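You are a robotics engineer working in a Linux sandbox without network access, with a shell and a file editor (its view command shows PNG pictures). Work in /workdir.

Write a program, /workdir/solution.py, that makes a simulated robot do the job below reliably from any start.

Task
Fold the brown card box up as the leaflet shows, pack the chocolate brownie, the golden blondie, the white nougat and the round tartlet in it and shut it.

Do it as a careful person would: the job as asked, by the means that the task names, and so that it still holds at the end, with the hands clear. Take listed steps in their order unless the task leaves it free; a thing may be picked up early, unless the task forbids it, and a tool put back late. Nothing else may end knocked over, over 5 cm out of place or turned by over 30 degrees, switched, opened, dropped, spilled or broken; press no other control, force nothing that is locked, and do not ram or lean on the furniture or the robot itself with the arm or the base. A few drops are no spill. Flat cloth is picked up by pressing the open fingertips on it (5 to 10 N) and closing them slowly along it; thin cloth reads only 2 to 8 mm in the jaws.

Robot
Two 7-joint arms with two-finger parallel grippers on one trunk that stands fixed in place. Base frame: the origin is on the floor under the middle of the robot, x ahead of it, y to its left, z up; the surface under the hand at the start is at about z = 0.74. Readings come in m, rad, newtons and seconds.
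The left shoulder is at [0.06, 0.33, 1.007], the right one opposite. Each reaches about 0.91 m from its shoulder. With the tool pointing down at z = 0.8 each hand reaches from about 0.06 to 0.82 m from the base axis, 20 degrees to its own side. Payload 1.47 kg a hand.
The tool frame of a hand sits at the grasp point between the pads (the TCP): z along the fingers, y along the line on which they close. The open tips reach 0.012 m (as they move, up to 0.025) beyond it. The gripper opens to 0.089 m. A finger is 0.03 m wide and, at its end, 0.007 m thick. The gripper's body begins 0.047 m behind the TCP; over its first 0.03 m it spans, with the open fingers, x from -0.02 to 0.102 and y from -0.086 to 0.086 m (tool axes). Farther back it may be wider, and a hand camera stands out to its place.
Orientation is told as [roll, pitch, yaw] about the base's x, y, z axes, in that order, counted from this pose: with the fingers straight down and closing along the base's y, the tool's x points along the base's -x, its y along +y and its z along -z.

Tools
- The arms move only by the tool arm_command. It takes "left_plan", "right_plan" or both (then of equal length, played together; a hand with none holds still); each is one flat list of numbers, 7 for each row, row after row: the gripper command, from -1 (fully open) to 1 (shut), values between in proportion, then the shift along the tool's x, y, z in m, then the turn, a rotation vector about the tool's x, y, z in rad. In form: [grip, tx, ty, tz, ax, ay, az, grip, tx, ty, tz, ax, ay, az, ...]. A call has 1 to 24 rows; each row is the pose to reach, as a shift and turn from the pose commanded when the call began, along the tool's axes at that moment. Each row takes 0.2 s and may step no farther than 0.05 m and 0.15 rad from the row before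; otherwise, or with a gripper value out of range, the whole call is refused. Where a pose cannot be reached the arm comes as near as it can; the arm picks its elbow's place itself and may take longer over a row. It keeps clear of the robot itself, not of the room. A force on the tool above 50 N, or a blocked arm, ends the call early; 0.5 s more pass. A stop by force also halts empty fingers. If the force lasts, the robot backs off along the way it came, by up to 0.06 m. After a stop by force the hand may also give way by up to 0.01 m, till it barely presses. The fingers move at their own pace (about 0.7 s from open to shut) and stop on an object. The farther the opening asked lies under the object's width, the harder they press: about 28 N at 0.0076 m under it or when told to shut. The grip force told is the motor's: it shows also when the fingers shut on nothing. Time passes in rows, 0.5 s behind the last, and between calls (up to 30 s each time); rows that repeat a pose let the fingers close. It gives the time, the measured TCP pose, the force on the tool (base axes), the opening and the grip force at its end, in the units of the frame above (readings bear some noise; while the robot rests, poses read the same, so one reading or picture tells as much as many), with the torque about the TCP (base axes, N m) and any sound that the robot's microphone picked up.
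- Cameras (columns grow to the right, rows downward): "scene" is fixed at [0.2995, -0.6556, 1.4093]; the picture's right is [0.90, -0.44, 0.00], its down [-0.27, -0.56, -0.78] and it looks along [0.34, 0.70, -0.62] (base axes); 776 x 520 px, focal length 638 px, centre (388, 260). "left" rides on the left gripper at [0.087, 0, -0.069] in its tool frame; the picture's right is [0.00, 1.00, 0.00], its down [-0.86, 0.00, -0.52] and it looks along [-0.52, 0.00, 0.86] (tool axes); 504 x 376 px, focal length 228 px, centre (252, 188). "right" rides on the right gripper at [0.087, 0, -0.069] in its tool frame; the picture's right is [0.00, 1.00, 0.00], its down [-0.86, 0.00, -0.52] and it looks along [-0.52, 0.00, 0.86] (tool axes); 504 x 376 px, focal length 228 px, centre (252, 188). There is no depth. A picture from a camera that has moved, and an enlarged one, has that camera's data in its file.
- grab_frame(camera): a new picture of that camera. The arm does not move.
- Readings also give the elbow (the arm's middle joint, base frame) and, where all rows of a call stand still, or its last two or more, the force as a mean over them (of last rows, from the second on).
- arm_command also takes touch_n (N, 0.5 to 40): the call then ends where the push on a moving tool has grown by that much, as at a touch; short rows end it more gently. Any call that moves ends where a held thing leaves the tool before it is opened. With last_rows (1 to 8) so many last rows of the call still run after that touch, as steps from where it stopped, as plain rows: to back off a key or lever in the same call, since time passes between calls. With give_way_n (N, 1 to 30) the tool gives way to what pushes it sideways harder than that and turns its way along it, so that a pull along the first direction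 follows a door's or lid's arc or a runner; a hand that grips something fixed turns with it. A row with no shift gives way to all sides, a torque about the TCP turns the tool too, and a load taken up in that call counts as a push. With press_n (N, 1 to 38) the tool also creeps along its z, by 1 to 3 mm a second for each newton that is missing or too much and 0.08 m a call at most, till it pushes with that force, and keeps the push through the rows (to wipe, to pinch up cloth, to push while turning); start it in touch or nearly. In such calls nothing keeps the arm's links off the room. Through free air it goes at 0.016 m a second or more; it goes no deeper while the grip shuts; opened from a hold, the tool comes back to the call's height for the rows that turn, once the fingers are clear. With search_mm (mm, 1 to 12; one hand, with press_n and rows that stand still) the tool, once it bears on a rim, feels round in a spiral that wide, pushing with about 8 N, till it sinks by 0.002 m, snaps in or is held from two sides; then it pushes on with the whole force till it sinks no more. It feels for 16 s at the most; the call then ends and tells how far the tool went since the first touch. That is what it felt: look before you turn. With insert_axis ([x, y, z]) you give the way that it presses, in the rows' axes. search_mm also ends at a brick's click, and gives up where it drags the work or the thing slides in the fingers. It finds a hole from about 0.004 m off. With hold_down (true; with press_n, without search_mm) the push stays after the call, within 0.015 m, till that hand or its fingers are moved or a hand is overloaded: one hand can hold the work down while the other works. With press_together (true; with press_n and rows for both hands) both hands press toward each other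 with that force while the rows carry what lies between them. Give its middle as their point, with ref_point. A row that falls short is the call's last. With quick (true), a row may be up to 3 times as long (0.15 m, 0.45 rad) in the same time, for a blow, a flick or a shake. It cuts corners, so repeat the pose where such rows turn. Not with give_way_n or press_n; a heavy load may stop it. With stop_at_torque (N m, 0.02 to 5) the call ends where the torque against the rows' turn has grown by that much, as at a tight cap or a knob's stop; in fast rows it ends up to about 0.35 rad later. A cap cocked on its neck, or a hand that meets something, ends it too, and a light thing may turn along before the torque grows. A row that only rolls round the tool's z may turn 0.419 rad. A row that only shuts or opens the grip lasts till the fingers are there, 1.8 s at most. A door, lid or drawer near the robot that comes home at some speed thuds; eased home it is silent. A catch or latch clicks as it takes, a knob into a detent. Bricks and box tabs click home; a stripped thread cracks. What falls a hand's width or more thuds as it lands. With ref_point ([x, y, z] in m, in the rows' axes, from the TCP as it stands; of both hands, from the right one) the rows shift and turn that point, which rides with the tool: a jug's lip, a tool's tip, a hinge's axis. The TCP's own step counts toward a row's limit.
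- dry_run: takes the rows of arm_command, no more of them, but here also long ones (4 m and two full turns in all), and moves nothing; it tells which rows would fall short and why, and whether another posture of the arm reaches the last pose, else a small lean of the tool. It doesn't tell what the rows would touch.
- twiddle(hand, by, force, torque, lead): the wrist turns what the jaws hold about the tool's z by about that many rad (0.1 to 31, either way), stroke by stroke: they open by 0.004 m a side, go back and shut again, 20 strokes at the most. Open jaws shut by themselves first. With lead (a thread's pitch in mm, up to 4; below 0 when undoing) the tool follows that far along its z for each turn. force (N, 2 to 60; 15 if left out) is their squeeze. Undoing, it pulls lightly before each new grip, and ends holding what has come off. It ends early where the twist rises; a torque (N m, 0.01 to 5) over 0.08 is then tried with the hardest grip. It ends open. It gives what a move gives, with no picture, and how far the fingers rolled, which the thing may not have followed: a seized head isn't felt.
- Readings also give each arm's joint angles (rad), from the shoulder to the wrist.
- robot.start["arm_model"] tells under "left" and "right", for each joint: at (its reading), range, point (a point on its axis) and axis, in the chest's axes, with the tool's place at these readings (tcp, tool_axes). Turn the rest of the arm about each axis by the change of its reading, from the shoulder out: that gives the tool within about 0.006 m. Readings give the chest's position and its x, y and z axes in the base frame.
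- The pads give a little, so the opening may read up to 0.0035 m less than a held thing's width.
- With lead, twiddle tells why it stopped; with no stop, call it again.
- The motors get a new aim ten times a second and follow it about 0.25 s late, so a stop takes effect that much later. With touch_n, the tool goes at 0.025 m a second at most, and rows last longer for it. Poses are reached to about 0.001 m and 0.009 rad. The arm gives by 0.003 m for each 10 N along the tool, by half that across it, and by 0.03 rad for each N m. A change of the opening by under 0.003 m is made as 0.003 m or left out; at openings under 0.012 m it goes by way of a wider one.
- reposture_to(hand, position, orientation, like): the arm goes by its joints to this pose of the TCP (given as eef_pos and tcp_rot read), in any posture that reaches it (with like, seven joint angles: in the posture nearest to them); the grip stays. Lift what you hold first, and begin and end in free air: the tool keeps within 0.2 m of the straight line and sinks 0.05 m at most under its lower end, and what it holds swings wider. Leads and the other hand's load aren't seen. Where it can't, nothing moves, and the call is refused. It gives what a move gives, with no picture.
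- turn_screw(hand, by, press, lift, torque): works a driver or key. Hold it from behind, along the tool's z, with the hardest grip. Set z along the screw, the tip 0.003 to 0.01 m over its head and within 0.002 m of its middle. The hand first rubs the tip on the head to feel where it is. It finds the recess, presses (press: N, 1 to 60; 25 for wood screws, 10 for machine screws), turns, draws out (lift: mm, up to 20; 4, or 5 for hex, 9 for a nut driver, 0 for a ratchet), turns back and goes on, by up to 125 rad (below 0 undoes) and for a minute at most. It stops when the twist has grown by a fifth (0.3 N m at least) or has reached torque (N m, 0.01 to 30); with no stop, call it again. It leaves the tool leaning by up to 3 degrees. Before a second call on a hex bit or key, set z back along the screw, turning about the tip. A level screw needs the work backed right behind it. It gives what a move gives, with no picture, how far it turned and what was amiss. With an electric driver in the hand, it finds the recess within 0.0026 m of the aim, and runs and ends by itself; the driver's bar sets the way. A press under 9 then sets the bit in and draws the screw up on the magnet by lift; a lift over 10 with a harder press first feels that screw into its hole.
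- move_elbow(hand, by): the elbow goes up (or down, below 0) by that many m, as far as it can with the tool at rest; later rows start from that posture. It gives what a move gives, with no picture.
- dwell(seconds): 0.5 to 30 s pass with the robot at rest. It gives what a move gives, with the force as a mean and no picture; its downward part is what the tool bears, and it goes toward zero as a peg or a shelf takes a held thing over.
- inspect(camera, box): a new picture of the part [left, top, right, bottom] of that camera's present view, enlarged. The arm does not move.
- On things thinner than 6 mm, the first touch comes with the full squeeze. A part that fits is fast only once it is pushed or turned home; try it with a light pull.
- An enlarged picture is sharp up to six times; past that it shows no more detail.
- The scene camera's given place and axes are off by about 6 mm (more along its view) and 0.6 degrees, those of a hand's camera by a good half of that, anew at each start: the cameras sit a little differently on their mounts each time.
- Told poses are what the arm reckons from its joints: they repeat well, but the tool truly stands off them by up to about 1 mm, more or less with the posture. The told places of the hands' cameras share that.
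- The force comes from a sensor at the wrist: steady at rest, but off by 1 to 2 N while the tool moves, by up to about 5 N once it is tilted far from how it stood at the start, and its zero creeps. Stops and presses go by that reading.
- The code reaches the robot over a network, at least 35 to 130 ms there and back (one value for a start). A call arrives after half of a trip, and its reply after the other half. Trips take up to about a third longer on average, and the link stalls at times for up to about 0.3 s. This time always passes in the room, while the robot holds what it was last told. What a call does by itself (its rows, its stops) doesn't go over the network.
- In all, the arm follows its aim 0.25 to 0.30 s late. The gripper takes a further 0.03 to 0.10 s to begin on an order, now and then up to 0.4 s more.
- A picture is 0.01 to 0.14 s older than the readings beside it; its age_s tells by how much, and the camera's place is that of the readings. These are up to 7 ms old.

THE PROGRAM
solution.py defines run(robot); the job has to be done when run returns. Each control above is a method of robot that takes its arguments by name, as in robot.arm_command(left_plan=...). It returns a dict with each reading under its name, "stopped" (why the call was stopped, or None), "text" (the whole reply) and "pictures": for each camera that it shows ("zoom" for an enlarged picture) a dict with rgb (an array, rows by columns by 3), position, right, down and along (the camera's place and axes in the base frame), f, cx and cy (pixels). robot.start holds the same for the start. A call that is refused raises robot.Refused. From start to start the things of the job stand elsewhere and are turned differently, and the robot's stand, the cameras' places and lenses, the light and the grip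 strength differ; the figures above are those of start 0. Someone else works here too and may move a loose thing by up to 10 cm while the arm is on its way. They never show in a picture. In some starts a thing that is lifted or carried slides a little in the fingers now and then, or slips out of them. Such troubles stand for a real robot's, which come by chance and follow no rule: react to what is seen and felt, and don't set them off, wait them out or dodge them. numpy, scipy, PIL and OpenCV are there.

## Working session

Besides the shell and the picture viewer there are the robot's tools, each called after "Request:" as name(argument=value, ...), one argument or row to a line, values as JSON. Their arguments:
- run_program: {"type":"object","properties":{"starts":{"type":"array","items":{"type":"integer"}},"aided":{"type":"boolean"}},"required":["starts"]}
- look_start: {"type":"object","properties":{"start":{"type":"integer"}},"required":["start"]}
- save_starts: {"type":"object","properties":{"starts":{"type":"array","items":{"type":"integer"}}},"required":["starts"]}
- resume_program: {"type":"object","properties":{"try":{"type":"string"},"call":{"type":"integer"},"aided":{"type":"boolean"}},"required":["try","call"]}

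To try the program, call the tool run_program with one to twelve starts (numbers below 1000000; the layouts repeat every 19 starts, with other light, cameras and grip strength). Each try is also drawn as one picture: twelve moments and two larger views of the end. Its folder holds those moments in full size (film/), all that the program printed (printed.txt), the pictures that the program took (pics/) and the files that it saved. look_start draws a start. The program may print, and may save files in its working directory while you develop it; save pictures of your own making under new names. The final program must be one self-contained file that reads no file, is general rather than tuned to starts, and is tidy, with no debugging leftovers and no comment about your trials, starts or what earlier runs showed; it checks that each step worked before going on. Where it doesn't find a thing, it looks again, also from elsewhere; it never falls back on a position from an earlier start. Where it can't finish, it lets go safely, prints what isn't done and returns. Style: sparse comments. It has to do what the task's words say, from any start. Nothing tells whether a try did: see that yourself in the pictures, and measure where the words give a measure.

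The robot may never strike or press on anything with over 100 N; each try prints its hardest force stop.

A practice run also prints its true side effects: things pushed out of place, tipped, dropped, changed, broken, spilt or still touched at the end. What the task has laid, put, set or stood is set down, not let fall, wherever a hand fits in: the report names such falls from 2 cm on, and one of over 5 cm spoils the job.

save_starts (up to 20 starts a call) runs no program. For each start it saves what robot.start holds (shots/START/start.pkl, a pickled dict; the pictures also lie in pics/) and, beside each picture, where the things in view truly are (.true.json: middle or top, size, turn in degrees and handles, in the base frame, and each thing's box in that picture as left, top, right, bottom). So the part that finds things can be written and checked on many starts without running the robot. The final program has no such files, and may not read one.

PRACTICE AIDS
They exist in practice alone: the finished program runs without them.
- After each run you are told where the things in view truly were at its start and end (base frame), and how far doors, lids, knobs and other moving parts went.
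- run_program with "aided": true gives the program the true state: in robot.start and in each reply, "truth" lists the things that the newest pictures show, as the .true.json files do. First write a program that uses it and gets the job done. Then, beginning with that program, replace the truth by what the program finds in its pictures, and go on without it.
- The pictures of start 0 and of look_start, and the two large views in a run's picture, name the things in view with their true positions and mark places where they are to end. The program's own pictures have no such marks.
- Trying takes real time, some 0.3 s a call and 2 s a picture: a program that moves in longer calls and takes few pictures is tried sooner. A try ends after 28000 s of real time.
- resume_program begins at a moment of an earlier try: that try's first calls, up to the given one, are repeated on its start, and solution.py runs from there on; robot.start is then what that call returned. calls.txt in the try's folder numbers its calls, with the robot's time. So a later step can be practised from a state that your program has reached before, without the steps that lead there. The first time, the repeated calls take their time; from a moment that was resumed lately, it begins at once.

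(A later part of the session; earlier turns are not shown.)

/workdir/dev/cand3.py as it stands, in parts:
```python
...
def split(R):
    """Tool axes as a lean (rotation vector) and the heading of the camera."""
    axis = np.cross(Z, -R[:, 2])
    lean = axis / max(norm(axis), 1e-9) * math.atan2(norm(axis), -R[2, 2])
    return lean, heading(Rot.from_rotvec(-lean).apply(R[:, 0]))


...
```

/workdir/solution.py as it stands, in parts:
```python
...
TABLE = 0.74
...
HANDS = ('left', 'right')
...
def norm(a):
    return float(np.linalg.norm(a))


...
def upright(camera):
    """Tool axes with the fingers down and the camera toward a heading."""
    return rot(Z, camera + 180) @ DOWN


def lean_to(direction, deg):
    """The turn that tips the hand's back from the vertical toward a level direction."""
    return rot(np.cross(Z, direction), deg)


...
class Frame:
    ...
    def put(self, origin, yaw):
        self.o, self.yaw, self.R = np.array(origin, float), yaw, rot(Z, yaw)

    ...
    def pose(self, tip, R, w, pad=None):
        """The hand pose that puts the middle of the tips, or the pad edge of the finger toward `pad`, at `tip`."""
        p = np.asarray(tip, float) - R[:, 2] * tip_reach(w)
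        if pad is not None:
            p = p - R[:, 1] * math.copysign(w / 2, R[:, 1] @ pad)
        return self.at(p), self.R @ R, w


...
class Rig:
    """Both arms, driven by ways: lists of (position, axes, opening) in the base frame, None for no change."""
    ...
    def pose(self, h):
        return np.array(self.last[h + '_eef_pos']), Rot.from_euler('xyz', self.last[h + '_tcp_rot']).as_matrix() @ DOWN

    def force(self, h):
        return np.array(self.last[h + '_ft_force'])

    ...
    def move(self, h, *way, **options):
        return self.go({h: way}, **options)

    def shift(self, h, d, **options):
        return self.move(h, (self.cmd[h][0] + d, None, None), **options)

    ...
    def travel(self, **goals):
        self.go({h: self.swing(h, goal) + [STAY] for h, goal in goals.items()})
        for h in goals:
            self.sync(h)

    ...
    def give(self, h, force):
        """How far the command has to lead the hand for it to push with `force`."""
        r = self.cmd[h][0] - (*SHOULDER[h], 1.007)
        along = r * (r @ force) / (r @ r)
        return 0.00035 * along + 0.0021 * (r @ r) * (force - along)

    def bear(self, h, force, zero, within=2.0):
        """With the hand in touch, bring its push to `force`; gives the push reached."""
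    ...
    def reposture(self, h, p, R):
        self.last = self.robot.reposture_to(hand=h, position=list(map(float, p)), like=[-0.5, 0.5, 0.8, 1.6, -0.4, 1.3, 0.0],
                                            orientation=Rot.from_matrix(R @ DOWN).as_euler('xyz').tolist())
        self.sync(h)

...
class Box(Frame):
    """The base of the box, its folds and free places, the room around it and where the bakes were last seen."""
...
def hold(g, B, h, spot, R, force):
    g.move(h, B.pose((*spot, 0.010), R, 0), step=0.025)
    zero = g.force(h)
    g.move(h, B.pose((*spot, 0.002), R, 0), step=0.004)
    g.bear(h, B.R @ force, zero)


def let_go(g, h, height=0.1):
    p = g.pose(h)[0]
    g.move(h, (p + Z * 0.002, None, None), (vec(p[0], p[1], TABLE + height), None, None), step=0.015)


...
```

Request:
run_program(
  starts=[1,4,5,6,7,8,9,16],
  aided=true,
)

```text
start 1: the program ran to its end; ended at 128 s after 100 calls; force stops 0; side effects: none; picture: runs/086_start1/film.png
truly, at the start (base frame, m): brown card box middle [0.587, -0.208, 0.741], turned 154.0 degrees; chocolate brownie middle [0.429, 0.156, 0.76], turned -23.0 degrees; brown card box inside top [0.586, -0.209, 0.743], turned 154.0 degrees; golden blondie middle [0.509, 0.116, 0.76], turned -33.0 degrees; white nougat middle [0.47, 0.237, 0.76], turned -30.0 degrees; round tartlet middle [0.55, 0.196, 0.76], turned -27.0 degrees; brown card box right back ear middle [0.446, -0.248, 0.741], turned to 0.0 degrees (shut 90.0, open 0.0); brown card box right side middle [0.489, -0.16, 0.741], turned to 0.0 degrees (shut 90.0, open 0.0); brown card box right lid wing middle [0.412, -0.34, 0.741], turned to 0.0 degrees (shut 90.0, open 0.0); brown card box back wall middle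 [0.543, -0.297, 0.741], turned to -0.0 degrees (shut 90.0, open 0.0); brown card box right front ear middle [0.534, -0.068, 0.741], turned to -0.0 degrees (shut 90.0, open 0.0); brown card box lid middle [0.502, -0.381, 0.741], turned to 0.0 degrees (shut 90.0, open 0.0); square board middle [0.49, 0.176, 0.745], turned -27.0 degrees; brown card box front wall middle [0.631, -0.119, 0.741], turned to -0.0 degrees (shut 90.0, open 0.0); brown card box wall top middle [0.642, -0.096, 0.741], turned to -0.0 degrees (shut 90.0, open 0.0); brown card box lid flap middle [0.462, -0.462, 0.741], turned to 0.0 degrees (shut 90.0, open 0.0)
truly, at the end (base frame, m): brown card box middle [0.502, -0.136, 0.742], turned -104.0 degrees; chocolate brownie middle [0.429, 0.156, 0.76], turned -23.0 degrees; brown card box inside top [0.504, -0.137, 0.743], turned -104.0 degrees; golden blondie middle [0.509, 0.116, 0.76], turned -33.0 degrees; white nougat middle [0.47, 0.237, 0.76], turned -30.0 degrees; round tartlet middle [0.55, 0.196, 0.76], turned -27.0 degrees; square board middle [0.49, 0.176, 0.745], turned -27.0 degrees; brown card box left front ear middle [0.43, -0.006, 0.742], turned to 0.0 degrees (shut 90.0, open 0.0); brown card box left side middle [0.529, -0.03, 0.742], turned to 0.0 degrees (shut 90.0, open 0.0); brown card box right side middle [0.476, -0.242, 0.742], turned to 0.0 degrees (shut 90.0, open 0.0); brown card box right front ear middle [0.377, -0.217, 0.742], turned to 0.0 degrees (shut 90.0, open 0.0); brown card box front wall middle [0.406, -0.112, 0.742], turned to 0.0 degrees (shut 90.0, open 0.0); brown card box wall top middle [0.381, -0.106, 0.742], turned to -0.0 degrees (shut 90.0, open 0.0); brown card box inner wall middle [0.356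, -0.1, 0.742], turned to -0.0 degrees (shut 90.0, open 0.0); brown card box right back ear middle [0.572, -0.266, 0.742], turned to 0.0 degrees (shut 90.0, open 0.0); brown card box back wall middle [0.599, -0.161, 0.742], turned to -0.0 degrees (shut 90.0, open 0.0)
truly, parts that move: brown card box right back ear turns from 90 (shut) to 0 (open) degrees: 0 at the start, 0 to 0 on the way, 0 at the end; brown card box right side turns from 90 (shut) to 0 (open) degrees: 0 at the start, 0 to 0 on the way, 0 at the end; brown card box right lid wing turns from 90 (shut) to 0 (open) degrees: 0 at the start, 0 to 0 on the way, 0 at the end; brown card box back wall turns from 90 (shut) to 0 (open) degrees: -0 at the start, -0.1 to -0 on the way, -0 at the end; brown card box right front ear turns from 90 (shut) to 0 (open) degrees: -0 at the start, -0 to -0 on the way, 0 at the end; brown card box lid turns from 90 (shut) to 0 (open) degrees: 0 at the start, 0 to 0 on the way, 0 at the end; brown card box front wall turns from 90 (shut) to 0 (open) degrees: -0 at the start, -0 to -0 on the way, 0 at the end; brown card box wall top turns from 90 (shut) to 0 (open) degrees: -0 at the start, -0 to -0 on the way, -0 at the end
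t=128  [-269, -148, 20] [-250, -60, 20] [-358, -128, 20] [-338, -40, 20]

start 4: the program ran to its end; ended at 101 s after 81 calls; force stops 1, the hardest at 50 N; side effects: none; picture: runs/086_start4/film.png
truly, at the start (base frame, m): brown card box middle [0.55, -0.148, 0.741], turned -176.0 degrees; chocolate brownie middle [0.402, 0.298, 0.76], turned -36.0 degrees; brown card box inside top [0.55, -0.15, 0.743], turned -176.0 degrees; golden blondie middle [0.47, 0.24, 0.76], turned -46.0 degrees; white nougat middle [0.459, 0.367, 0.76], turned -43.0 degrees; round tartlet middle [0.528, 0.309, 0.76], turned -40.0 degrees; brown card box right side middle [0.441, -0.155, 0.741], turned to 0.0 degrees (shut 90.0, open 0.0); brown card box right front ear middle [0.435, -0.054, 0.741], turned to -0.0 degrees (shut 90.0, open 0.0); brown card box front wall middle [0.544, -0.049, 0.741], turned to -0.0 degrees (shut 90.0, open 0.0); brown card box wall top middle [0.542, -0.023, 0.741], turned to -0.0 degrees (shut 90.0, open 0.0); brown card box right back ear middle [0.447, -0.254, 0.741], turned to 0.0 degrees (shut 90.0, open 0.0); brown card box inner wall middle [0.54, 0.002, 0.741], turned to 0.0 degrees (shut 90.0, open 0.0); square board middle [0.465, 0.304, 0.745], turned -40.0 degrees; brown card box back wall middle [0.556, -0.247, 0.741], turned to -0.0 degrees (shut 90.0, open 0.0); brown card box left side middle [0.659, -0.141, 0.741], turned to 0.0 degrees (shut 90.0, open 0.0); brown card box left front ear middle [0.652, -0.04, 0.741], turned to -0.0 degrees (shut 90.0, open 0.0)
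truly, at the end (base frame, m): brown card box middle [0.513, -0.134, 0.742], turned -103.0 degrees; chocolate brownie middle [0.402, 0.298, 0.76], turned -36.0 degrees; brown card box inside top [0.515, -0.134, 0.743], turned -103.0 degrees; golden blondie middle [0.47, 0.24, 0.76], turned -46.0 degrees; white nougat middle [0.459, 0.367, 0.76], turned -43.0 degrees; round tartlet middle [0.528, 0.309, 0.76], turned -40.0 degrees; square board middle [0.465, 0.304, 0.745], turned -40.0 degrees; brown card box left front ear middle [0.439, -0.005, 0.741], turned to 0.0 degrees (shut 90.0, open 0.0); brown card box left side middle [0.538, -0.028, 0.742], turned to -0.0 degrees (shut 90.0, open 0.0); brown card box right front ear middle [0.39, -0.217, 0.742], turned to 0.0 degrees (shut 90.0, open 0.0); brown card box right side middle [0.489, -0.24, 0.742], turned to 0.0 degrees (shut 90.0, open 0.0); brown card box front wall middle [0.417, -0.112, 0.742], turned to 0.0 degrees (shut 90.0, open 0.0); brown card box wall top middle [0.391, -0.106, 0.742], turned to 0.0 degrees (shut 90.0, open 0.0); brown card box inner wall middle [0.367, -0.1, 0.742], turned to 0.0 degrees (shut 90.0, open 0.0); brown card box right back ear middle [0.585, -0.262, 0.742], turned to 0.0 degrees (shut 90.0, open 0.0); brown card box back wall middle [0.61, -0.156, 0.742], turned to -0.0 degrees (shut 90.0, open 0.0)
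truly, parts that move: brown card box right side turns from 90 (shut) to 0 (open) degrees: 0 at the start, 0 to 0 on the way, 0 at the end; brown card box right front ear turns from 90 (shut) to 0 (open) degrees: -0 at the start, -0 to -0 on the way, 0 at the end; brown card box front wall turns from 90 (shut) to 0 (open) degrees: -0 at the start, -0 to -0 on the way, 0 at the end; brown card box wall top turns from 90 (shut) to 0 (open) degrees: -0 at the start, -0 to -0 on the way, 0 at the end; brown card box right back ear turns from 90 (shut) to 0 (open) degrees: 0 at the start, 0 to 0 on the way, 0 at the end; brown card box inner wall turns from 90 (shut) to 0 (open) degrees: 0 at the start, 0 to 0 on the way, 0 at the end; brown card box back wall turns from 90 (shut) to 0 (open) degrees: -0 at the start, -0 to -0 on the way, -0 at the end; brown card box left side turns from 90 (shut) to 0 (open) degrees: 0 at the start, 0 to 0.1 on the way, -0 at the end
t=101  [-393, -203, 20] [-352, -124, 20] [-473, -162, 20] [-432, -82, 20]

start 5: the program ran to its end; ended at 97 s after 77 calls; force stops 0; side effects: none; picture: runs/086_start5/film.png
truly, at the start (base frame, m): brown card box middle [0.587, -0.106, 0.741], turned 179.0 degrees; chocolate brownie middle [0.61, 0.195, 0.76], turned 34.0 degrees; brown card box inside top [0.587, -0.107, 0.743], turned 179.0 degrees; golden blondie middle [0.688, 0.24, 0.76], turned 24.0 degrees; white nougat middle [0.565, 0.273, 0.76], turned 27.0 degrees; round tartlet middle [0.642, 0.318, 0.76], turned 30.0 degrees; square board middle [0.626, 0.256, 0.745], turned 30.0 degrees; brown card box right side middle [0.477, -0.104, 0.741], turned to 0.0 degrees (shut 90.0, open 0.0); brown card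 box right front ear middle [0.479, -0.003, 0.741], turned to -0.0 degrees (shut 90.0, open 0.0); brown card box right back ear middle [0.477, -0.203, 0.741], turned to 0.0 degrees (shut 90.0, open 0.0); brown card box inner wall middle [0.588, 0.045, 0.741], turned to 0.0 degrees (shut 90.0, open 0.0); brown card box right lid wing middle [0.485, -0.301, 0.741], turned to 0.0 degrees (shut 90.0, open 0.0); brown card box front wall middle [0.588, -0.006, 0.741], turned to -0.0 degrees (shut 90.0, open 0.0); brown card box back wall middle [0.585, -0.205, 0.741], turned to -0.0 degrees (shut 90.0, open 0.0); brown card box wall top middle [0.588, 0.019, 0.741], turned to -0.0 degrees (shut 90.0, open 0.0); brown card box lid middle [0.584, -0.299, 0.741], turned to 0.0 degrees (shut 90.0, open 0.0)
truly, at the end (base frame, m): brown card box middle [0.557, -0.131, 0.742], turned -99.0 degrees; chocolate brownie middle [0.61, 0.195, 0.76], turned 34.0 degrees; brown card box inside top [0.559, -0.131, 0.743], turned -99.0 degrees; golden blondie middle [0.688, 0.24, 0.76], turned 24.0 degrees; white nougat middle [0.565, 0.273, 0.76], turned 27.0 degrees; round tartlet middle [0.642, 0.318, 0.76], turned 30.0 degrees; square board middle [0.626, 0.256, 0.745], turned 30.0 degrees; brown card box left front ear middle [0.473, -0.007, 0.742], turned to 0.0 degrees (shut 90.0, open 0.0); brown card box right front ear middle [0.44, -0.223, 0.742], turned to 0.0 degrees (shut 90.0, open 0.0); brown card box left side middle [0.574, -0.023, 0.741], turned to -0.0 degrees (shut 90.0, open 0.0); brown card box front wall middle [0.459, -0.115, 0.742], turned to 0.0 degrees (shut 90.0, open 0.0); brown card box wall top middle [0.433, -0.111, 0.742], turned to 0.1 degrees (shut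 90.0, open 0.0); brown card box inner wall middle [0.408, -0.108, 0.742], turned to 0.0 degrees (shut 90.0, open 0.0); brown card box right side middle [0.54, -0.239, 0.742], turned to -0.0 degrees (shut 90.0, open 0.0); brown card box right back ear middle [0.638, -0.253, 0.741], turned to -0.0 degrees (shut 90.0, open 0.0); brown card box left back ear middle [0.671, -0.038, 0.742], turned to 0.0 degrees (shut 90.0, open 0.0)
truly, parts that move: brown card box right side turns from 90 (shut) to 0 (open) degrees: 0 at the start, 0 to 0 on the way, -0 at the end; brown card box right front ear turns from 90 (shut) to 0 (open) degrees: -0 at the start, -0 to -0 on the way, 0 at the end; brown card box right back ear turns from 90 (shut) to 0 (open) degrees: 0 at the start, 0 to 0 on the way, -0 at the end; brown card box inner wall turns from 90 (shut) to 0 (open) degrees: 0 at the start, 0 to 0 on the way, 0 at the end; brown card box right lid wing turns from 90 (shut) to 0 (open) degrees: 0 at the start, 0 to 0 on the way, 0 at the end; brown card box front wall turns from 90 (shut) to 0 (open) degrees: -0 at the start, -0 to -0 on the way, 0 at the end; brown card box back wall turns from 90 (shut) to 0 (open) degrees: -0 at the start, -0 to -0 on the way, -0 at the end; brown card box wall top turns from 90 (shut) to 0 (open) degrees: -0 at the start, -0 to 0.1 on the way, 0.1 at the end
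t=97  [-329, -2, 20] [-385, 68, 20] [-399, -59, 20] [-455, 10, 20]

start 6: the program ran to its end; ended at 120 s after 101 calls; force stops 0; side effects: none; picture: runs/086_start6/film.png
truly, at the start (base frame, m): brown card box middle [0.559, -0.205, 0.741], turned 149.0 degrees; chocolate brownie middle [0.738, 0.231, 0.76], turned 142.0 degrees; brown card box inside top [0.558, -0.206, 0.743], turned 149.0 degrees; golden blondie middle [0.672, 0.292, 0.76], turned 132.0 degrees; white nougat middle [0.678, 0.165, 0.76], turned 135.0 degrees; round tartlet middle [0.611, 0.225, 0.76], turned 138.0 degrees; square board middle [0.675, 0.228, 0.745], turned 138.0 degrees; brown card box right side middle [0.465, -0.149, 0.741], turned to 0.0 degrees (shut 90.0, open 0.0); brown card box right back ear middle [0.415, -0.233, 0.741], turned to 0.0 degrees (shut 90.0, open 0.0); brown card box right front ear middle [0.518, -0.061, 0.741], turned to -0.0 degrees (shut 90.0, open 0.0); brown card box back wall middle [0.508, -0.29, 0.741], turned to -0.0 degrees (shut 90.0, open 0.0); brown card box front wall middle [0.61, -0.12, 0.741], turned to -0.0 degrees (shut 90.0, open 0.0); brown card box right lid wing middle [0.373, -0.322, 0.741], turned to 0.0 degrees (shut 90.0, open 0.0); brown card box wall top middle [0.623, -0.097, 0.741], turned to -0.0 degrees (shut 90.0, open 0.0); brown card box inner wall middle [0.637, -0.076, 0.741], turned to 0.0 degrees (shut 90.0, open 0.0); brown card box lid middle [0.46, -0.371, 0.741], turned to -0.0 degrees (shut 90.0, open 0.0)
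truly, at the end (base frame, m): brown card box middle [0.557, -0.132, 0.742], turned -98.0 degrees; chocolate brownie middle [0.738, 0.231, 0.76], turned 142.0 degrees; brown card box inside top [0.559, -0.132, 0.743], turned -98.0 degrees; golden blondie middle [0.672, 0.292, 0.76], turned 132.0 degrees; white nougat middle [0.678, 0.165, 0.76], turned 135.0 degrees; round tartlet middle [0.611, 0.225, 0.76], turned 138.0 degrees; brown card box left front ear middle [0.471, -0.009, 0.742], turned to 0.0 degrees (shut 90.0, open 0.0); square board middle [0.675, 0.228, 0.745], turned 138.0 degrees; brown card box right front ear middle [0.441, -0.225, 0.742], turned to 0.1 degrees (shut 90.0, open 0.0); brown card box left side middle [0.572, -0.024, 0.742], turned to -0.0 degrees (shut 90.0, open 0.0); brown card box front wall middle [0.459, -0.118, 0.742], turned to 0.0 degrees (shut 90.0, open 0.0); brown card box wall top middle [0.433, -0.114, 0.742], turned to -0.0 degrees (shut 90.0, open 0.0); brown card box inner wall middle [0.408, -0.11, 0.742], turned to 0.0 degrees (shut 90.0, open 0.0); brown card box right side middle [0.542, -0.24, 0.742], turned to -0.0 degrees (shut 90.0, open 0.0); brown card box right back ear middle [0.639, -0.253, 0.742], turned to -0.0 degrees (shut 90.0, open 0.0); brown card box left back ear middle [0.67, -0.038, 0.742], turned to 0.0 degrees (shut 90.0, open 0.0)
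truly, parts that move: brown card box right side turns from 90 (shut) to 0 (open) degrees: 0 at the start, 0 to 0 on the way, -0 at the end; brown card box right back ear turns from 90 (shut) to 0 (open) degrees: 0 at the start, 0 to 0 on the way, -0 at the end; brown card box right front ear turns from 90 (shut) to 0 (open) degrees: -0 at the start, -0 to 0.1 on the way, 0.1 at the end; brown card box back wall turns from 90 (shut) to 0 (open) degrees: -0 at the start, -0 to -0 on the way, -0 at the end; brown card box front wall turns from 90 (shut) to 0 (open) degrees: -0 at the start, -0 to -0 on the way, 0 at the end; brown card box right lid wing turns from 90 (shut) to 0 (open) degrees: 0 at the start, 0 to 0.1 on the way, 0.1 at the end; brown card box wall top turns from 90 (shut) to 0 (open) degrees: -0 at the start, -0.1 to -0 on the way, -0 at the end; brown card box inner wall turns from 90 (shut) to 0 (open) degrees: 0 at the start, 0 to 0.1 on the way, 0 at the end
t=120  [-384, 125, 20] [-435, 51, 20] [-310, 75, 20] [-360, 0, 20]

start 7: the program ran to its end; ended at 107 s after 82 calls; force stops 0; side effects: none; picture: runs/086_start7/film.png
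truly, at the start (base frame, m): brown card box middle [0.46, -0.278, 0.741], turned 177.0 degrees; chocolate brownie middle [0.597, 0.132, 0.76], turned 130.0 degrees; brown card box inside top [0.46, -0.279, 0.743], turned 177.0 degrees; golden blondie middle [0.544, 0.205, 0.76], turned 120.0 degrees; white nougat middle [0.525, 0.079, 0.76], turned 123.0 degrees; round tartlet middle [0.472, 0.152, 0.76], turned 126.0 degrees; square board middle [0.534, 0.142, 0.745], turned 126.0 degrees; brown card box back wall middle [0.454, -0.377, 0.741], turned to -0.0 degrees (shut 90.0, open 0.0); brown card box left side middle [0.569, -0.284, 0.741], turned to 0.0 degrees (shut 90.0, open 0.0); brown card box front wall middle [0.466, -0.179, 0.741], turned to -0.0 degrees (shut 90.0, open 0.0); brown card box right side middle [0.351, -0.271, 0.741], turned to 0.0 degrees (shut 90.0, open 0.0); brown card box left back ear middle [0.563, -0.383, 0.741], turned to 0.0 degrees (shut 90.0, open 0.0); brown card box right back ear middle [0.345, -0.37, 0.741], turned to 0.0 degrees (shut 90.0, open 0.0); brown card box wall top middle [0.468, -0.153, 0.741], turned to -0.0 degrees (shut 90.0, open 0.0); brown card box left front ear middle [0.575, -0.183, 0.741], turned to -0.0 degrees (shut 90.0, open 0.0); brown card box right front ear middle [0.357, -0.17, 0.741], turned to -0.0 degrees (shut 90.0, open 0.0)
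truly, at the end (base frame, m): brown card box middle [0.502, -0.183, 0.742], turned -105.0 degrees; chocolate brownie middle [0.597, 0.132, 0.76], turned 130.0 degrees; brown card box inside top [0.503, -0.183, 0.743], turned -105.0 degrees; golden blondie middle [0.544, 0.205, 0.76], turned 120.0 degrees; white nougat middle [0.525, 0.079, 0.76], turned 123.0 degrees; round tartlet middle [0.472, 0.152, 0.76], turned 126.0 degrees; square board middle [0.534, 0.142, 0.745], turned 126.0 degrees; brown card box left front ear middle [0.432, -0.051, 0.741], turned to 0.0 degrees (shut 90.0, open 0.0); brown card box front wall middle [0.406, -0.157, 0.742], turned to 0.0 degrees (shut 90.0, open 0.0); brown card box wall top middle [0.381, -0.15, 0.742], turned to -0.0 degrees (shut 90.0, open 0.0); brown card box right front ear middle [0.375, -0.261, 0.742], turned to 0.0 degrees (shut 90.0, open 0.0); brown card box right side middle [0.473, -0.288, 0.742], turned to 0.0 degrees (shut 90.0, open 0.0); brown card box inner wall middle [0.356, -0.143, 0.742], turned to 0.0 degrees (shut 90.0, open 0.0); brown card box left side middle [0.531, -0.077, 0.742], turned to -0.0 degrees (shut 90.0, open 0.0); brown card box back wall middle [0.597, -0.209, 0.742], turned to -0.0 degrees (shut 90.0, open 0.0); brown card box right back ear middle [0.568, -0.314, 0.742], turned to 0.0 degrees (shut 90.0, open 0.0)
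truly, parts that move: brown card box back wall turns from 90 (shut) to 0 (open) degrees: -0 at the start, -0 to -0 on the way, -0 at the end; brown card box left side turns from 90 (shut) to 0 (open) degrees: 0 at the start, 0 to 0 on the way, -0 at the end; brown card box front wall turns from 90 (shut) to 0 (open) degrees: -0 at the start, -0 to -0 on the way, 0 at the end; brown card box right side turns from 90 (shut) to 0 (open) degrees: 0 at the start, 0 to 0 on the way, 0 at the end; brown card box left back ear turns from 90 (shut) to 0 (open) degrees: 0 at the start, 0 to 0 on the way, 0 at the end; brown card box right back ear turns from 90 (shut) to 0 (open) degrees: 0 at the start, 0 to 0 on the way, 0 at the end; brown card box wall top turns from 90 (shut) to 0 (open) degrees: -0 at the start, -0 to -0 on the way, -0 at the end; brown card box left front ear turns from 90 (shut) to 0 (open) degrees: -0 at the start, -0 to -0 on the way, 0 at the end
t=107  [-333, 8, 20] [-388, -63, 20] [-262, -47, 20] [-318, -118, 20]

start 8: the program ran to its end; ended at 100 s after 75 calls; force stops 0; side effects: none; picture: runs/086_start8/film.png
truly, at the start (base frame, m): brown card box middle [0.484, -0.279, 0.741], turned -8.0 degrees; chocolate brownie middle [0.554, 0.122, 0.76], turned 57.0 degrees; brown card box inside top [0.484, -0.277, 0.743], turned -8.0 degrees; golden blondie middle [0.609, 0.193, 0.76], turned 47.0 degrees; white nougat middle [0.483, 0.176, 0.76], turned 50.0 degrees; round tartlet middle [0.537, 0.248, 0.76], turned 53.0 degrees; brown card box left back ear middle [0.389, -0.166, 0.741], turned to 0.0 degrees (shut 90.0, open 0.0); brown card box left side middle [0.376, -0.264, 0.741], turned to 0.0 degrees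 (shut 90.0, open 0.0); brown card box back wall middle [0.497, -0.18, 0.741], turned to -0.0 degrees (shut 90.0, open 0.0); brown card box left lid wing middle [0.412, -0.071, 0.741], turned to 0.0 degrees (shut 90.0, open 0.0); brown card box lid middle [0.51, -0.087, 0.741], turned to 0.0 degrees (shut 90.0, open 0.0); brown card box left front ear middle [0.362, -0.365, 0.741], turned to -0.0 degrees (shut 90.0, open 0.0); square board middle [0.546, 0.185, 0.745], turned 53.0 degrees; brown card box front wall middle [0.471, -0.377, 0.741], turned to -0.0 degrees (shut 90.0, open 0.0); brown card box right back ear middle [0.605, -0.195, 0.741], turned to 0.0 degrees (shut 90.0, open 0.0); brown card box right side middle [0.592, -0.293, 0.741], turned to 0.0 degrees (shut 90.0, open 0.0)
truly, at the end (base frame, m): brown card box middle [0.505, -0.137, 0.742], turned -98.0 degrees; chocolate brownie middle [0.554, 0.122, 0.76], turned 57.0 degrees; brown card box inside top [0.507, -0.137, 0.743], turned -98.0 degrees; golden blondie middle [0.609, 0.193, 0.76], turned 47.0 degrees; white nougat middle [0.483, 0.176, 0.76], turned 50.0 degrees; round tartlet middle [0.537, 0.248, 0.76], turned 53.0 degrees; square board middle [0.546, 0.185, 0.745], turned 53.0 degrees; brown card box left front ear middle [0.419, -0.015, 0.742], turned to 0.0 degrees (shut 90.0, open 0.0); brown card box left side middle [0.52, -0.029, 0.742], turned to -0.0 degrees (shut 90.0, open 0.0); brown card box right front ear middle [0.389, -0.231, 0.742], turned to 0.0 degrees (shut 90.0, open 0.0); brown card box right side middle [0.49, -0.245, 0.742], turned to -0.0 degrees (shut 90.0, open 0.0); brown card box front wall middle [0.407, -0.124, 0.742], turned to 0.0 degrees (shut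 90.0, open 0.0); brown card box wall top middle [0.381, -0.12, 0.742], turned to 0.0 degrees (shut 90.0, open 0.0); brown card box inner wall middle [0.356, -0.117, 0.742], turned to -0.0 degrees (shut 90.0, open 0.0); brown card box right back ear middle [0.588, -0.258, 0.742], turned to 0.0 degrees (shut 90.0, open 0.0); brown card box back wall middle [0.603, -0.151, 0.742], turned to -0.0 degrees (shut 90.0, open 0.0)
truly, parts that move: brown card box left back ear turns from 90 (shut) to 0 (open) degrees: 0 at the start, -0.1 to 0 on the way, 0 at the end; brown card box left side turns from 90 (shut) to 0 (open) degrees: 0 at the start, 0 to 0.1 on the way, -0 at the end; brown card box back wall turns from 90 (shut) to 0 (open) degrees: -0 at the start, -0 to -0 on the way, -0 at the end; brown card box left lid wing turns from 90 (shut) to 0 (open) degrees: 0 at the start, 0 to 0 on the way, 0 at the end; brown card box lid turns from 90 (shut) to 0 (open) degrees: 0 at the start, 0 to 0 on the way, 0 at the end; brown card box left front ear turns from 90 (shut) to 0 (open) degrees: -0 at the start, -0 to -0 on the way, 0 at the end; brown card box front wall turns from 90 (shut) to 0 (open) degrees: -0 at the start, -0 to -0 on the way, 0 at the end; brown card box right back ear turns from 90 (shut) to 0 (open) degrees: 0 at the start, 0 to 0 on the way, 0 at the end
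t=100  [-264, 6, 20] [-342, 50, 20] [-308, -72, 20] [-387, -29, 20]

start 9: the program ran to its end; ended at 96 s after 78 calls; force stops 0; side effects: none; picture: runs/086_start9/film.png
truly, at the start (base frame, m): brown card box middle [0.422, -0.155, 0.741], turned 172.0 degrees; chocolate brownie middle [0.443, 0.319, 0.76], turned -129.0 degrees; brown card box inside top [0.421, -0.157, 0.743], turned 172.0 degrees; golden blondie middle [0.381, 0.253, 0.76], turned -139.0 degrees; white nougat middle [0.508, 0.257, 0.76], turned -136.0 degrees; round tartlet middle [0.447, 0.191, 0.76], turned -133.0 degrees; brown card box front wall middle [0.435, -0.057, 0.741], turned to -0.0 degrees (shut 90.0, open 0.0); brown card box wall top middle [0.438, -0.031, 0.741], turned to -0.0 degrees (shut 90.0, open 0.0); brown card box inner wall middle [0.442, -0.006, 0.741], turned to 0.0 degrees (shut 90.0, open 0.0); brown card box left front ear middle [0.543, -0.069, 0.741], turned to -0.0 degrees (shut 90.0, open 0.0); square board middle [0.445, 0.255, 0.745], turned -133.0 degrees; brown card box left side middle [0.53, -0.17, 0.741], turned to 0.0 degrees (shut 90.0, open 0.0); brown card box right front ear middle [0.327, -0.04, 0.741], turned to -0.0 degrees (shut 90.0, open 0.0); brown card box right side middle [0.313, -0.141, 0.741], turned to 0.0 degrees (shut 90.0, open 0.0); brown card box back wall middle [0.408, -0.254, 0.741], turned to -0.0 degrees (shut 90.0, open 0.0); brown card box left back ear middle [0.516, -0.268, 0.741], turned to 0.0 degrees (shut 90.0, open 0.0)
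truly, at the end (base frame, m): brown card box middle [0.464, -0.13, 0.742], turned -110.0 degrees; chocolate brownie middle [0.443, 0.319, 0.76], turned -129.0 degrees; brown card box inside top [0.465, -0.13, 0.743], turned -110.0 degrees; golden blondie middle [0.381, 0.253, 0.76], turned -139.0 degrees; white nougat middle [0.508, 0.257, 0.76], turned -136.0 degrees; round tartlet middle [0.447, 0.191, 0.76], turned -133.0 degrees; square board middle [0.445, 0.255, 0.745], turned -133.0 degrees; brown card box left front ear middle [0.405, 0.007, 0.742], turned to 0.0 degrees (shut 90.0, open 0.0); brown card box left side middle [0.5, -0.027, 0.742], turned to 0.0 degrees (shut 90.0, open 0.0); brown card box right side middle [0.427, -0.233, 0.742], turned to 0.0 degrees (shut 90.0, open 0.0); brown card box right back ear middle [0.52, -0.266, 0.742], turned to 0.0 degrees (shut 90.0, open 0.0); brown card box right front ear middle [0.331, -0.198, 0.742], turned to 0.0 degrees (shut 90.0, open 0.0); brown card box back wall middle [0.557, -0.163, 0.742], turned to -0.0 degrees (shut 90.0, open 0.0); brown card box front wall middle [0.37, -0.096, 0.742], turned to -0.0 degrees (shut 90.0, open 0.0); brown card box wall top middle [0.346, -0.087, 0.742], turned to -0.0 degrees (shut 90.0, open 0.0); brown card box inner wall middle [0.322, -0.079, 0.741], turned to 0.0 degrees (shut 90.0, open 0.0)
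truly, parts that move: brown card box front wall turns from 90 (shut) to 0 (open) degrees: -0 at the start, -0 to -0 on the way, -0 at the end; brown card box wall top turns from 90 (shut) to 0 (open) degrees: -0 at the start, -0.1 to -0 on the way, -0 at the end; brown card box inner wall turns from 90 (shut) to 0 (open) degrees: 0 at the start, 0 to 0.1 on the way, 0 at the end; brown card box left front ear turns from 90 (shut) to 0 (open) degrees: -0 at the start, -0 to -0 on the way, 0 at the end; brown card box left side turns from 90 (shut) to 0 (open) degrees: 0 at the start, 0 to 0 on the way, 0 at the end; brown card box right front ear turns from 90 (shut) to 0 (open) degrees: -0 at the start, -0 to -0 on the way, 0 at the end; brown card box right side turns from 90 (shut) to 0 (open) degrees: 0 at the start, 0 to 0.1 on the way, 0 at the end; brown card box back wall turns from 90 (shut) to 0 (open) degrees: -0 at the start, -0 to -0 on the way, -0 at the end
t=96  [-420, -172, 20] [-337, -208, 20] [-383, -90, 20] [-301, -125, 20]

start 16: the program ran to its end; ended at 103 s after 77 calls; force stops 0; side effects: none; picture: runs/086_start16/film.png
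truly, at the start (base frame, m): brown card box middle [0.436, -0.208, 0.741], turned -167.0 degrees; chocolate brownie middle [0.523, 0.054, 0.76], turned 86.0 degrees; brown card box inside top [0.437, -0.21, 0.743], turned -167.0 degrees; golden blondie middle [0.536, 0.143, 0.76], turned 76.0 degrees; white nougat middle [0.434, 0.067, 0.76], turned 79.0 degrees; round tartlet middle [0.447, 0.156, 0.76], turned 82.0 degrees; brown card box left side middle [0.543, -0.183, 0.741], turned to 0.0 degrees (shut 90.0, open 0.0); square board middle [0.485, 0.105, 0.745], turned 82.0 degrees; brown card box back wall middle [0.459, -0.305, 0.741], turned to -0.0 degrees (shut 90.0, open 0.0); brown card box front wall middle [0.413, -0.112, 0.741], turned to -0.0 degrees (shut 90.0, open 0.0); brown card box left back ear middle [0.565, -0.279, 0.741], turned to 0.0 degrees (shut 90.0, open 0.0); brown card box left front ear middle [0.519, -0.084, 0.741], turned to -0.0 degrees (shut 90.0, open 0.0); brown card box wall top middle [0.407, -0.087, 0.741], turned to -0.0 degrees (shut 90.0, open 0.0); brown card box right side middle [0.33, -0.234, 0.741], turned to 0.0 degrees (shut 90.0, open 0.0); brown card box inner wall middle [0.401, -0.062, 0.741], turned to 0.0 degrees (shut 90.0, open 0.0); brown card box right back ear middle [0.353, -0.33, 0.741], turned to 0.0 degrees (shut 90.0, open 0.0)
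truly, at the end (base frame, m): brown card box middle [0.485, -0.206, 0.742], turned -106.0 degrees; chocolate brownie middle [0.523, 0.054, 0.76], turned 86.0 degrees; brown card box inside top [0.486, -0.207, 0.743], turned -106.0 degrees; golden blondie middle [0.536, 0.143, 0.76], turned 76.0 degrees; white nougat middle [0.434, 0.067, 0.76], turned 79.0 degrees; round tartlet middle [0.447, 0.156, 0.76], turned 82.0 degrees; square board middle [0.485, 0.105, 0.745], turned 82.0 degrees; brown card box front wall middle [0.39, -0.178, 0.742], turned to 0.0 degrees (shut 90.0, open 0.0); brown card box wall top middle [0.365, -0.171, 0.742], turned to -0.0 degrees (shut 90.0, open 0.0); brown card box inner wall middle [0.34, -0.164, 0.742], turned to 0.0 degrees (shut 90.0, open 0.0); brown card box right side middle [0.454, -0.311, 0.742], turned to 0.0 degrees (shut 90.0, open 0.0); brown card box left front ear middle [0.418, -0.073, 0.742], turned to 0.0 degrees (shut 90.0, open 0.0); brown card box right front ear middle [0.356, -0.282, 0.742], turned to 0.0 degrees (shut 90.0, open 0.0); brown card box left side middle [0.516, -0.102, 0.742], turned to -0.0 degrees (shut 90.0, open 0.0); brown card box back wall middle [0.58, -0.234, 0.742], turned to -0.0 degrees (shut 90.0, open 0.0); brown card box right back ear middle [0.549, -0.339, 0.742], turned to 0.0 degrees (shut 90.0, open 0.0)
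truly, parts that move: brown card box left side turns from 90 (shut) to 0 (open) degrees: 0 at the start, 0 to 0 on the way, -0 at the end; brown card box back wall turns from 90 (shut) to 0 (open) degrees: -0 at the start, -0 to -0 on the way, -0 at the end; brown card box front wall turns from 90 (shut) to 0 (open) degrees: -0 at the start, -0 to -0 on the way, 0 at the end; brown card box left back ear turns from 90 (shut) to 0 (open) degrees: 0 at the start, 0 to 0 on the way, 0 at the end; brown card box left front ear turns from 90 (shut) to 0 (open) degrees: -0 at the start, -0 to -0 on the way, 0 at the end; brown card box wall top turns from 90 (shut) to 0 (open) degrees: -0 at the start, -0.1 to -0 on the way, -0 at the end; brown card box right side turns from 90 (shut) to 0 (open) degrees: 0 at the start, 0 to 0 on the way, 0 at the end; brown card box inner wall turns from 90 (shut) to 0 (open) degrees: 0 at the start, 0 to 0.1 on the way, 0 at the end
t=103  [-261, -37, 20] [-350, -50, 20] [-249, -126, 20] [-338, -139, 20]
```

```bash
cd /workdir; cp dev/cand3.py solution.py; cat > dev/slip.py <<'E'
import sys,glob,re
for d in sorted(glob.glob(f'runs/{sys.argv[1]}_start*')):
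    print('##',d[-8:]); grp=[];last=''
    for l in list(open(d+'/trace.txt'))+['1 overview']:
        if 'SLIP' in l: grp.append((l.strip()[5:].replace(', ',','),last))
        elif 'overview' in l or 'FAIL' in l:
            if grp:
                if len(grp)>1 and 'FAIL' not in l: grp=grp[:-1]
                f=grp[0][0].split(); e=grp[-1][0].split(); F=re.findall(r'\|[lr](\[[^\]]*\])',grp[len(grp)//2][1])
                print(' share',f[1],'yaw',f[3],'->',e[3],'plan',e[5],'| L',f[6],f[7],'->',e[7],e[8],'| R',f[9],f[10],'->',e[10],e[11],*F,'FAIL'*('FAIL' in l))
            grp=[]
        else: last=l
E
python3 dev/slip.py 086
```

```text
## 6_start1
 share 0.5 yaw -206 -> -186 plan -154 | L [109,-101] [-5,4] -> [82,50] z0.0 | R [101,200] [-4,4] -> [-77,1] z2.8 [-2,-3,7] [3,1,8] 
 share 0.8 yaw -170 -> -157 plan -117 | L [109,-101] [8,8] -> [97,58] z0.0 | R [109,101] [-5,6] -> [-37,10] z2.5 [-2,-3,4] [3,0,8] 
 share 1 yaw -156 -> -140 plan -102 | L [109,-101] [13,16] -> [62,50] z0.3 | R [101,200] [-37,9] -> [-119,-18] z2.7 [-4,-2,8] [4,1,9] 
 share 1 yaw -113 -> -104 plan -102 | L [-109,-101] [6,4] -> [9,-1] z2.6 | R [101,200] [12,-1] -> [5,2] z2.7 [-2,2,8] [3,0,8] 
## _start16
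 share 0.65 yaw -169 -> -144 plan -126 | L [0,-151] [8,5] -> [16,5] z2.1 | R [-109,101] [-4,1] -> [-54,-40] z-0.3 [-4,-1,7] [2,3,8] 
 share 1 yaw -140 -> -113 plan -104 | L [-109,-101] [0,0] -> [3,-7] z2.2 | R [109,101] [-4,4] -> [-32,24] z2.7 [-2,2,9] [4,0,7] 
 share 1 yaw -113 -> -109 plan -104 | L [-109,-101] [-1,2] -> [2,-1] z2.0 | R [101,200] [1,1] -> [-20,13] z2.6 [0,3,8] [3,-2,8] 
## 6_start4
 share 0.8 yaw -173 -> -155 plan -131 | L [109,-101] [7,-1] -> [46,19] z-0.1 | R [109,101] [-7,-3] -> [-33,3] z2.8 [-3,-3,8] [3,0,6] FAIL
 share 1 yaw -146 -> -115 plan -101 | L [-109,-101] [-3,-4] -> [32,-27] z2.5 | R [101,200] [-4,-3] -> [-43,13] z2.4 [-3,2,8] [3,0,7] 
 share 1 yaw -109 -> -104 plan -101 | L [-109,-101] [-4,-2] -> [1,-7] z2.4 | R [101,200] [-1,-4] -> [-7,0] z2.4 [-3,3,8] [3,0,7] 
## 6_start5
 share 0.5 yaw -178 -> -157 plan -139 | L [0,-151] [4,0] -> [54,10] z2.7 | R [101,200] [-7,2] -> [-60,22] z2.7 [-3,-2,9] [4,0,8] 
 share 1 yaw -149 -> -108 plan -97 | L [-109,-101] [-4,2] -> [22,-20] z2.2 | R [109,101] [-3,1] -> [-18,16] z2.8 [-4,0,8] [3,-3,10] 
 share 1 yaw -107 -> -99 plan -97 | L [-109,-101] [-2,3] -> [1,-2] z2.6 | R [109,101] [-1,3] -> [-3,4] z2.7 [-3,2,8] [2,-2,9] 
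## 6_start6
 share 0.4 yaw -207 -> -175 plan -165 | L [0,-151] [4,-3] -> [22,-4] z2.3 | R [-109,101] [-1,-3] -> [-15,-25] z2.5 [-3,-1,8] [0,5,9] 
 share 0.65 yaw -175 -> -148 plan -124 | L [0,-151] [-3,-2] -> [53,-13] z2.3 | R [109,101] [-2,-2] -> [-58,9] z2.8 [-3,-2,8] [4,0,7] 
 share 1 yaw -134 -> -105 plan -97 | L [-109,-101] [-1,0] -> [8,-12] z2.3 | R [109,101] [-3,1] -> [-19,13] z2.5 [-3,1,9] [4,0,9] 
 share 1 yaw -104 -> -98 plan -97 | L [-109,-101] [-2,3] -> [-1,1] z2.3 | R [109,101] [-1,3] -> [-3,4] z2.8 [-1,3,8] [3,-2,9] 
## 6_start7
 share 0.4 yaw -182 -> -172 plan -151 | L [0,-151] [6,-2] -> [42,-15] z2.0 | R [101,200] [-4,1] -> [-85,-3] z2.0 [-4,1,9] [3,1,7] 
 share 0.8 yaw -160 -> -122 plan -114 | L [-109,-101] [0,1] -> [8,-14] z2.2 | R [109,101] [2,0] -> [-24,14] z2.1 [-2,3,8] [3,0,6] 
 share 1 yaw -121 -> -111 plan -102 | L [-109,-101] [5,0] -> [12,-6] z2.1 | R [101,200] [0,1] -> [-36,20] z1.9 [-2,2,9] [4,-1,7] 
## 6_start8
 share 0.5 yaw -12 -> -45 plan -54 | L [-109,101] [8,3] -> [19,25] z1.2 | R [109,-101] [4,-1] -> [-16,-7] z2.5 [-1,-2,7] [2,-1,7] 
 share 1 yaw -48 -> -70 plan -101 | L [-109,101] [6,14] -> [31,71] z2.0 | R [109,101] [6,0] -> [4,-39] z2.3 [-4,-2,7] [1,3,8] 
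 share 1 yaw -88 -> -98 plan -101 | L [-109,-101] [0,8] -> [-8,14] z2.2 | R [109,101] [2,7] -> [2,5] z2.4 [2,-4,8] [1,3,8] 
## 6_start9
 share 0.5 yaw -188 -> -157 plan -148 | L [0,-151] [0,0] -> [18,1] z2.7 | R [-109,101] [0,-1] -> [-22,-22] z-0.3 [-3,-1,8] [2,4,7] 
 share 1 yaw -152 -> -117 plan -107 | L [-109,-101] [-2,-1] -> [8,-11] z3.0 | R [109,101] [-8,5] -> [-29,23] z2.3 [-4,1,9] [3,-1,8] 
 share 1 yaw -117 -> -114 plan -107 | L [0,-151] [4,1] -> [11,3] z2.9 | R [101,200] [4,1] -> [-24,12] z2.4 [-3,-1,8] [4,-1,9] 
```

```bash
cd /workdir; cat dev/a[0-7].py > solution.py; cat >> solution.py <<'E'

def run(robot):
    g, B = Rig(robot), Box()
    B.put((0.5538, -0.1832, TABLE), -100.9)
    for h, y in zip(HANDS, (0.25, -0.4)):
        g.reposture(h, (0.45, y, 1.0), upright(0))
    R = lean_to(X, 20) @ upright(0)
    g.travel(right=B.pose((0.06, 0.15, 0.1), R, 0))
    hold(g, B, 'right', (0.06, 0.15), R, (0, 0, -30))
    h = 'left'
    for name, R, w in (('y10', lean_to(-Y, 10), 0), ('flat', np.eye(3), 0), ('flat open', np.eye(3), 0.04), ('y25', lean_to(-Y, 25), 0), ('y3', lean_to(-Y, 3), 0),
                       ('x10', lean_to(-X, 10), 0), ('x10 open', lean_to(-X, 10), 0.04), ('x35 open', lean_to(-X, 35), 0.04), ('y10 open', lean_to(-Y, 10), 0.04), ('y10 wide', lean_to(-Y, 10), 0.08)):
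        R = R @ upright(90)
        low = abs(R[2, 0]) * 0.015 + abs(R[2, 1]) * (w / 2 + 0.007)
        g.travel(left=B.pose((-0.03, -0.03, 0.05), R, w))
        g.move(h, B.pose((-0.03, -0.03, 0.012 + low), R, w), step=0.02); zero = g.force(h)
        g.move(h, B.pose((-0.03, -0.03, 0.001 + low), R, w), step=0.004)
        g.bear(h, -8 * Z, zero, 1.0); out = []
        for d in (X, -X, -Y, Y):
            g.shift(h, 0.9 * g.give(h, Z * (g.force(h) - zero - 8 * Z)) + B.R @ d * 0.03, step=0.008)
            F = B.R.T @ (g.force(h) - zero); out.append('%.2f(%.0f)' % (norm(F[:2]) / F[2], F[2]))
        print(name, *out, np.round(g.pose('right')[0], 3))
        let_go(g, h, 0.08)
    let_go(g, 'right')
E
python3 -m py_compile solution.py
```

```text
(no output)
```

Request:
run_program(
  starts=[12],
  aided=true,
)

```text
start 12: the program ran to its end; ended at 168 s after 133 calls; force stops 0; side effects: none; picture: runs/087_start12/film.png
truly, at the start (base frame, m): brown card box middle [0.554, -0.183, 0.741], turned -101.0 degrees; chocolate brownie middle [0.554, 0.062, 0.76], turned -14.0 degrees; brown card box inside top [0.556, -0.184, 0.743], turned -101.0 degrees; golden blondie middle [0.64, 0.035, 0.76], turned -24.0 degrees; white nougat middle [0.582, 0.148, 0.76], turned -21.0 degrees; round tartlet middle [0.668, 0.12, 0.76], turned -18.0 degrees; brown card box wall top middle [0.431, -0.16, 0.741], turned to -0.0 degrees (shut 90.0, open 0.0); brown card box front wall middle [0.456, -0.165, 0.741], turned to -0.0 degrees (shut 90.0, open 0.0); brown card box inner wall middle [0.406, -0.155, 0.741], turned to 0.0 degrees (shut 90.0, open 0.0); brown card box right front ear middle [0.433, -0.271, 0.741], turned to -0.0 degrees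 (shut 90.0, open 0.0); brown card box left front ear middle [0.475, -0.057, 0.741], turned to -0.0 degrees (shut 90.0, open 0.0); brown card box right side middle [0.533, -0.291, 0.741], turned to 0.0 degrees (shut 90.0, open 0.0); brown card box left side middle [0.575, -0.076, 0.741], turned to 0.0 degrees (shut 90.0, open 0.0); brown card box back wall middle [0.651, -0.202, 0.741], turned to -0.0 degrees (shut 90.0, open 0.0); brown card box right back ear middle [0.63, -0.309, 0.741], turned to 0.0 degrees (shut 90.0, open 0.0); brown card box left back ear middle [0.671, -0.095, 0.741], turned to 0.0 degrees (shut 90.0, open 0.0)
truly, at the end (base frame, m): brown card box middle [0.557, -0.185, 0.742], turned -101.0 degrees; chocolate brownie middle [0.554, 0.062, 0.76], turned -14.0 degrees; brown card box inside top [0.559, -0.185, 0.743], turned -101.0 degrees; golden blondie middle [0.64, 0.035, 0.76], turned -24.0 degrees; white nougat middle [0.582, 0.148, 0.76], turned -21.0 degrees; round tartlet middle [0.668, 0.12, 0.76], turned -18.0 degrees; brown card box front wall middle [0.46, -0.166, 0.742], turned to 0.0 degrees (shut 90.0, open 0.0); brown card box right lid wing middle [0.731, -0.319, 0.742], turned to 0.3 degrees (shut 90.0, open 0.0); brown card box right back ear middle [0.633, -0.31, 0.742], turned to 0.0 degrees (shut 90.0, open 0.0); brown card box left side middle [0.578, -0.078, 0.742], turned to 0.0 degrees (shut 90.0, open 0.0); brown card box wall top middle [0.434, -0.161, 0.742], turned to -0.0 degrees (shut 90.0, open 0.0); brown card box left front ear middle [0.478, -0.058, 0.742], turned to 0.0 degrees (shut 90.0, open 0.0); brown card box lid middle [0.747, -0.221, 0.742], turned to 0.0 degrees (shut 90.0, open 0.0); brown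 card box back wall middle [0.655, -0.204, 0.742], turned to -0.0 degrees (shut 90.0, open 0.0); brown card box inner wall middle [0.409, -0.156, 0.742], turned to -0.0 degrees (shut 90.0, open 0.0); brown card box right side middle [0.536, -0.292, 0.742], turned to 0.0 degrees (shut 90.0, open 0.0)
truly, parts that move: brown card box wall top turns from 90 (shut) to 0 (open) degrees: -0 at the start, -0 to -0 on the way, -0 at the end; brown card box front wall turns from 90 (shut) to 0 (open) degrees: -0 at the start, -0 to -0 on the way, 0 at the end; brown card box inner wall turns from 90 (shut) to 0 (open) degrees: 0 at the start, 0 to 0 on the way, -0 at the end; brown card box right front ear turns from 90 (shut) to 0 (open) degrees: -0 at the start, -0 to -0 on the way, 0 at the end; brown card box left front ear turns from 90 (shut) to 0 (open) degrees: -0 at the start, -0 to -0 on the way, 0 at the end; brown card box right side turns from 90 (shut) to 0 (open) degrees: 0 at the start, 0 to 0 on the way, 0 at the end; brown card box left side turns from 90 (shut) to 0 (open) degrees: 0 at the start, -0.1 to 0 on the way, 0 at the end; brown card box back wall turns from 90 (shut) to 0 (open) degrees: -0 at the start, -0.1 to -0 on the way, -0 at the end
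y10 0.55(9) 0.63(6) 0.63(7) 0.57(13) [ 0.688 -0.279  0.77 ]
flat 0.62(9) 0.46(6) 0.59(8) 0.60(10) [ 0.688 -0.279  0.77 ]
flat open 0.64(8) 0.47(8) 0.65(9) 0.60(12) [ 0.689 -0.279  0.77 ]
y25 0.52(10) 0.52(6) 0.66(7) 0.51(12) [ 0.69 -0.28  0.77]
y3 0.69(10) 0.57(5) 0.92(8) 0.66(10) [ 0.69 -0.28  0.77]
x10 0.60(9) 0.62(6) 0.60(8) 0.60(10) [ 0.69 -0.28  0.77]
x10 open 0.25(10) 0.68(6) 0.71(8) 0.68(10) [ 0.69 -0.28  0.77]
x35 open 0.66(10) 0.62(7) 0.62(8) 0.61(12) [ 0.69 -0.28  0.77]
y10 open 0.59(9) 0.78(6) 1.37(7) 0.65(13) [ 0.691 -0.28   0.77 ]
y10 wide 0.32(9) 0.53(7) 0.54(8) 0.58(8) [ 0.692 -0.281  0.77 ]
```

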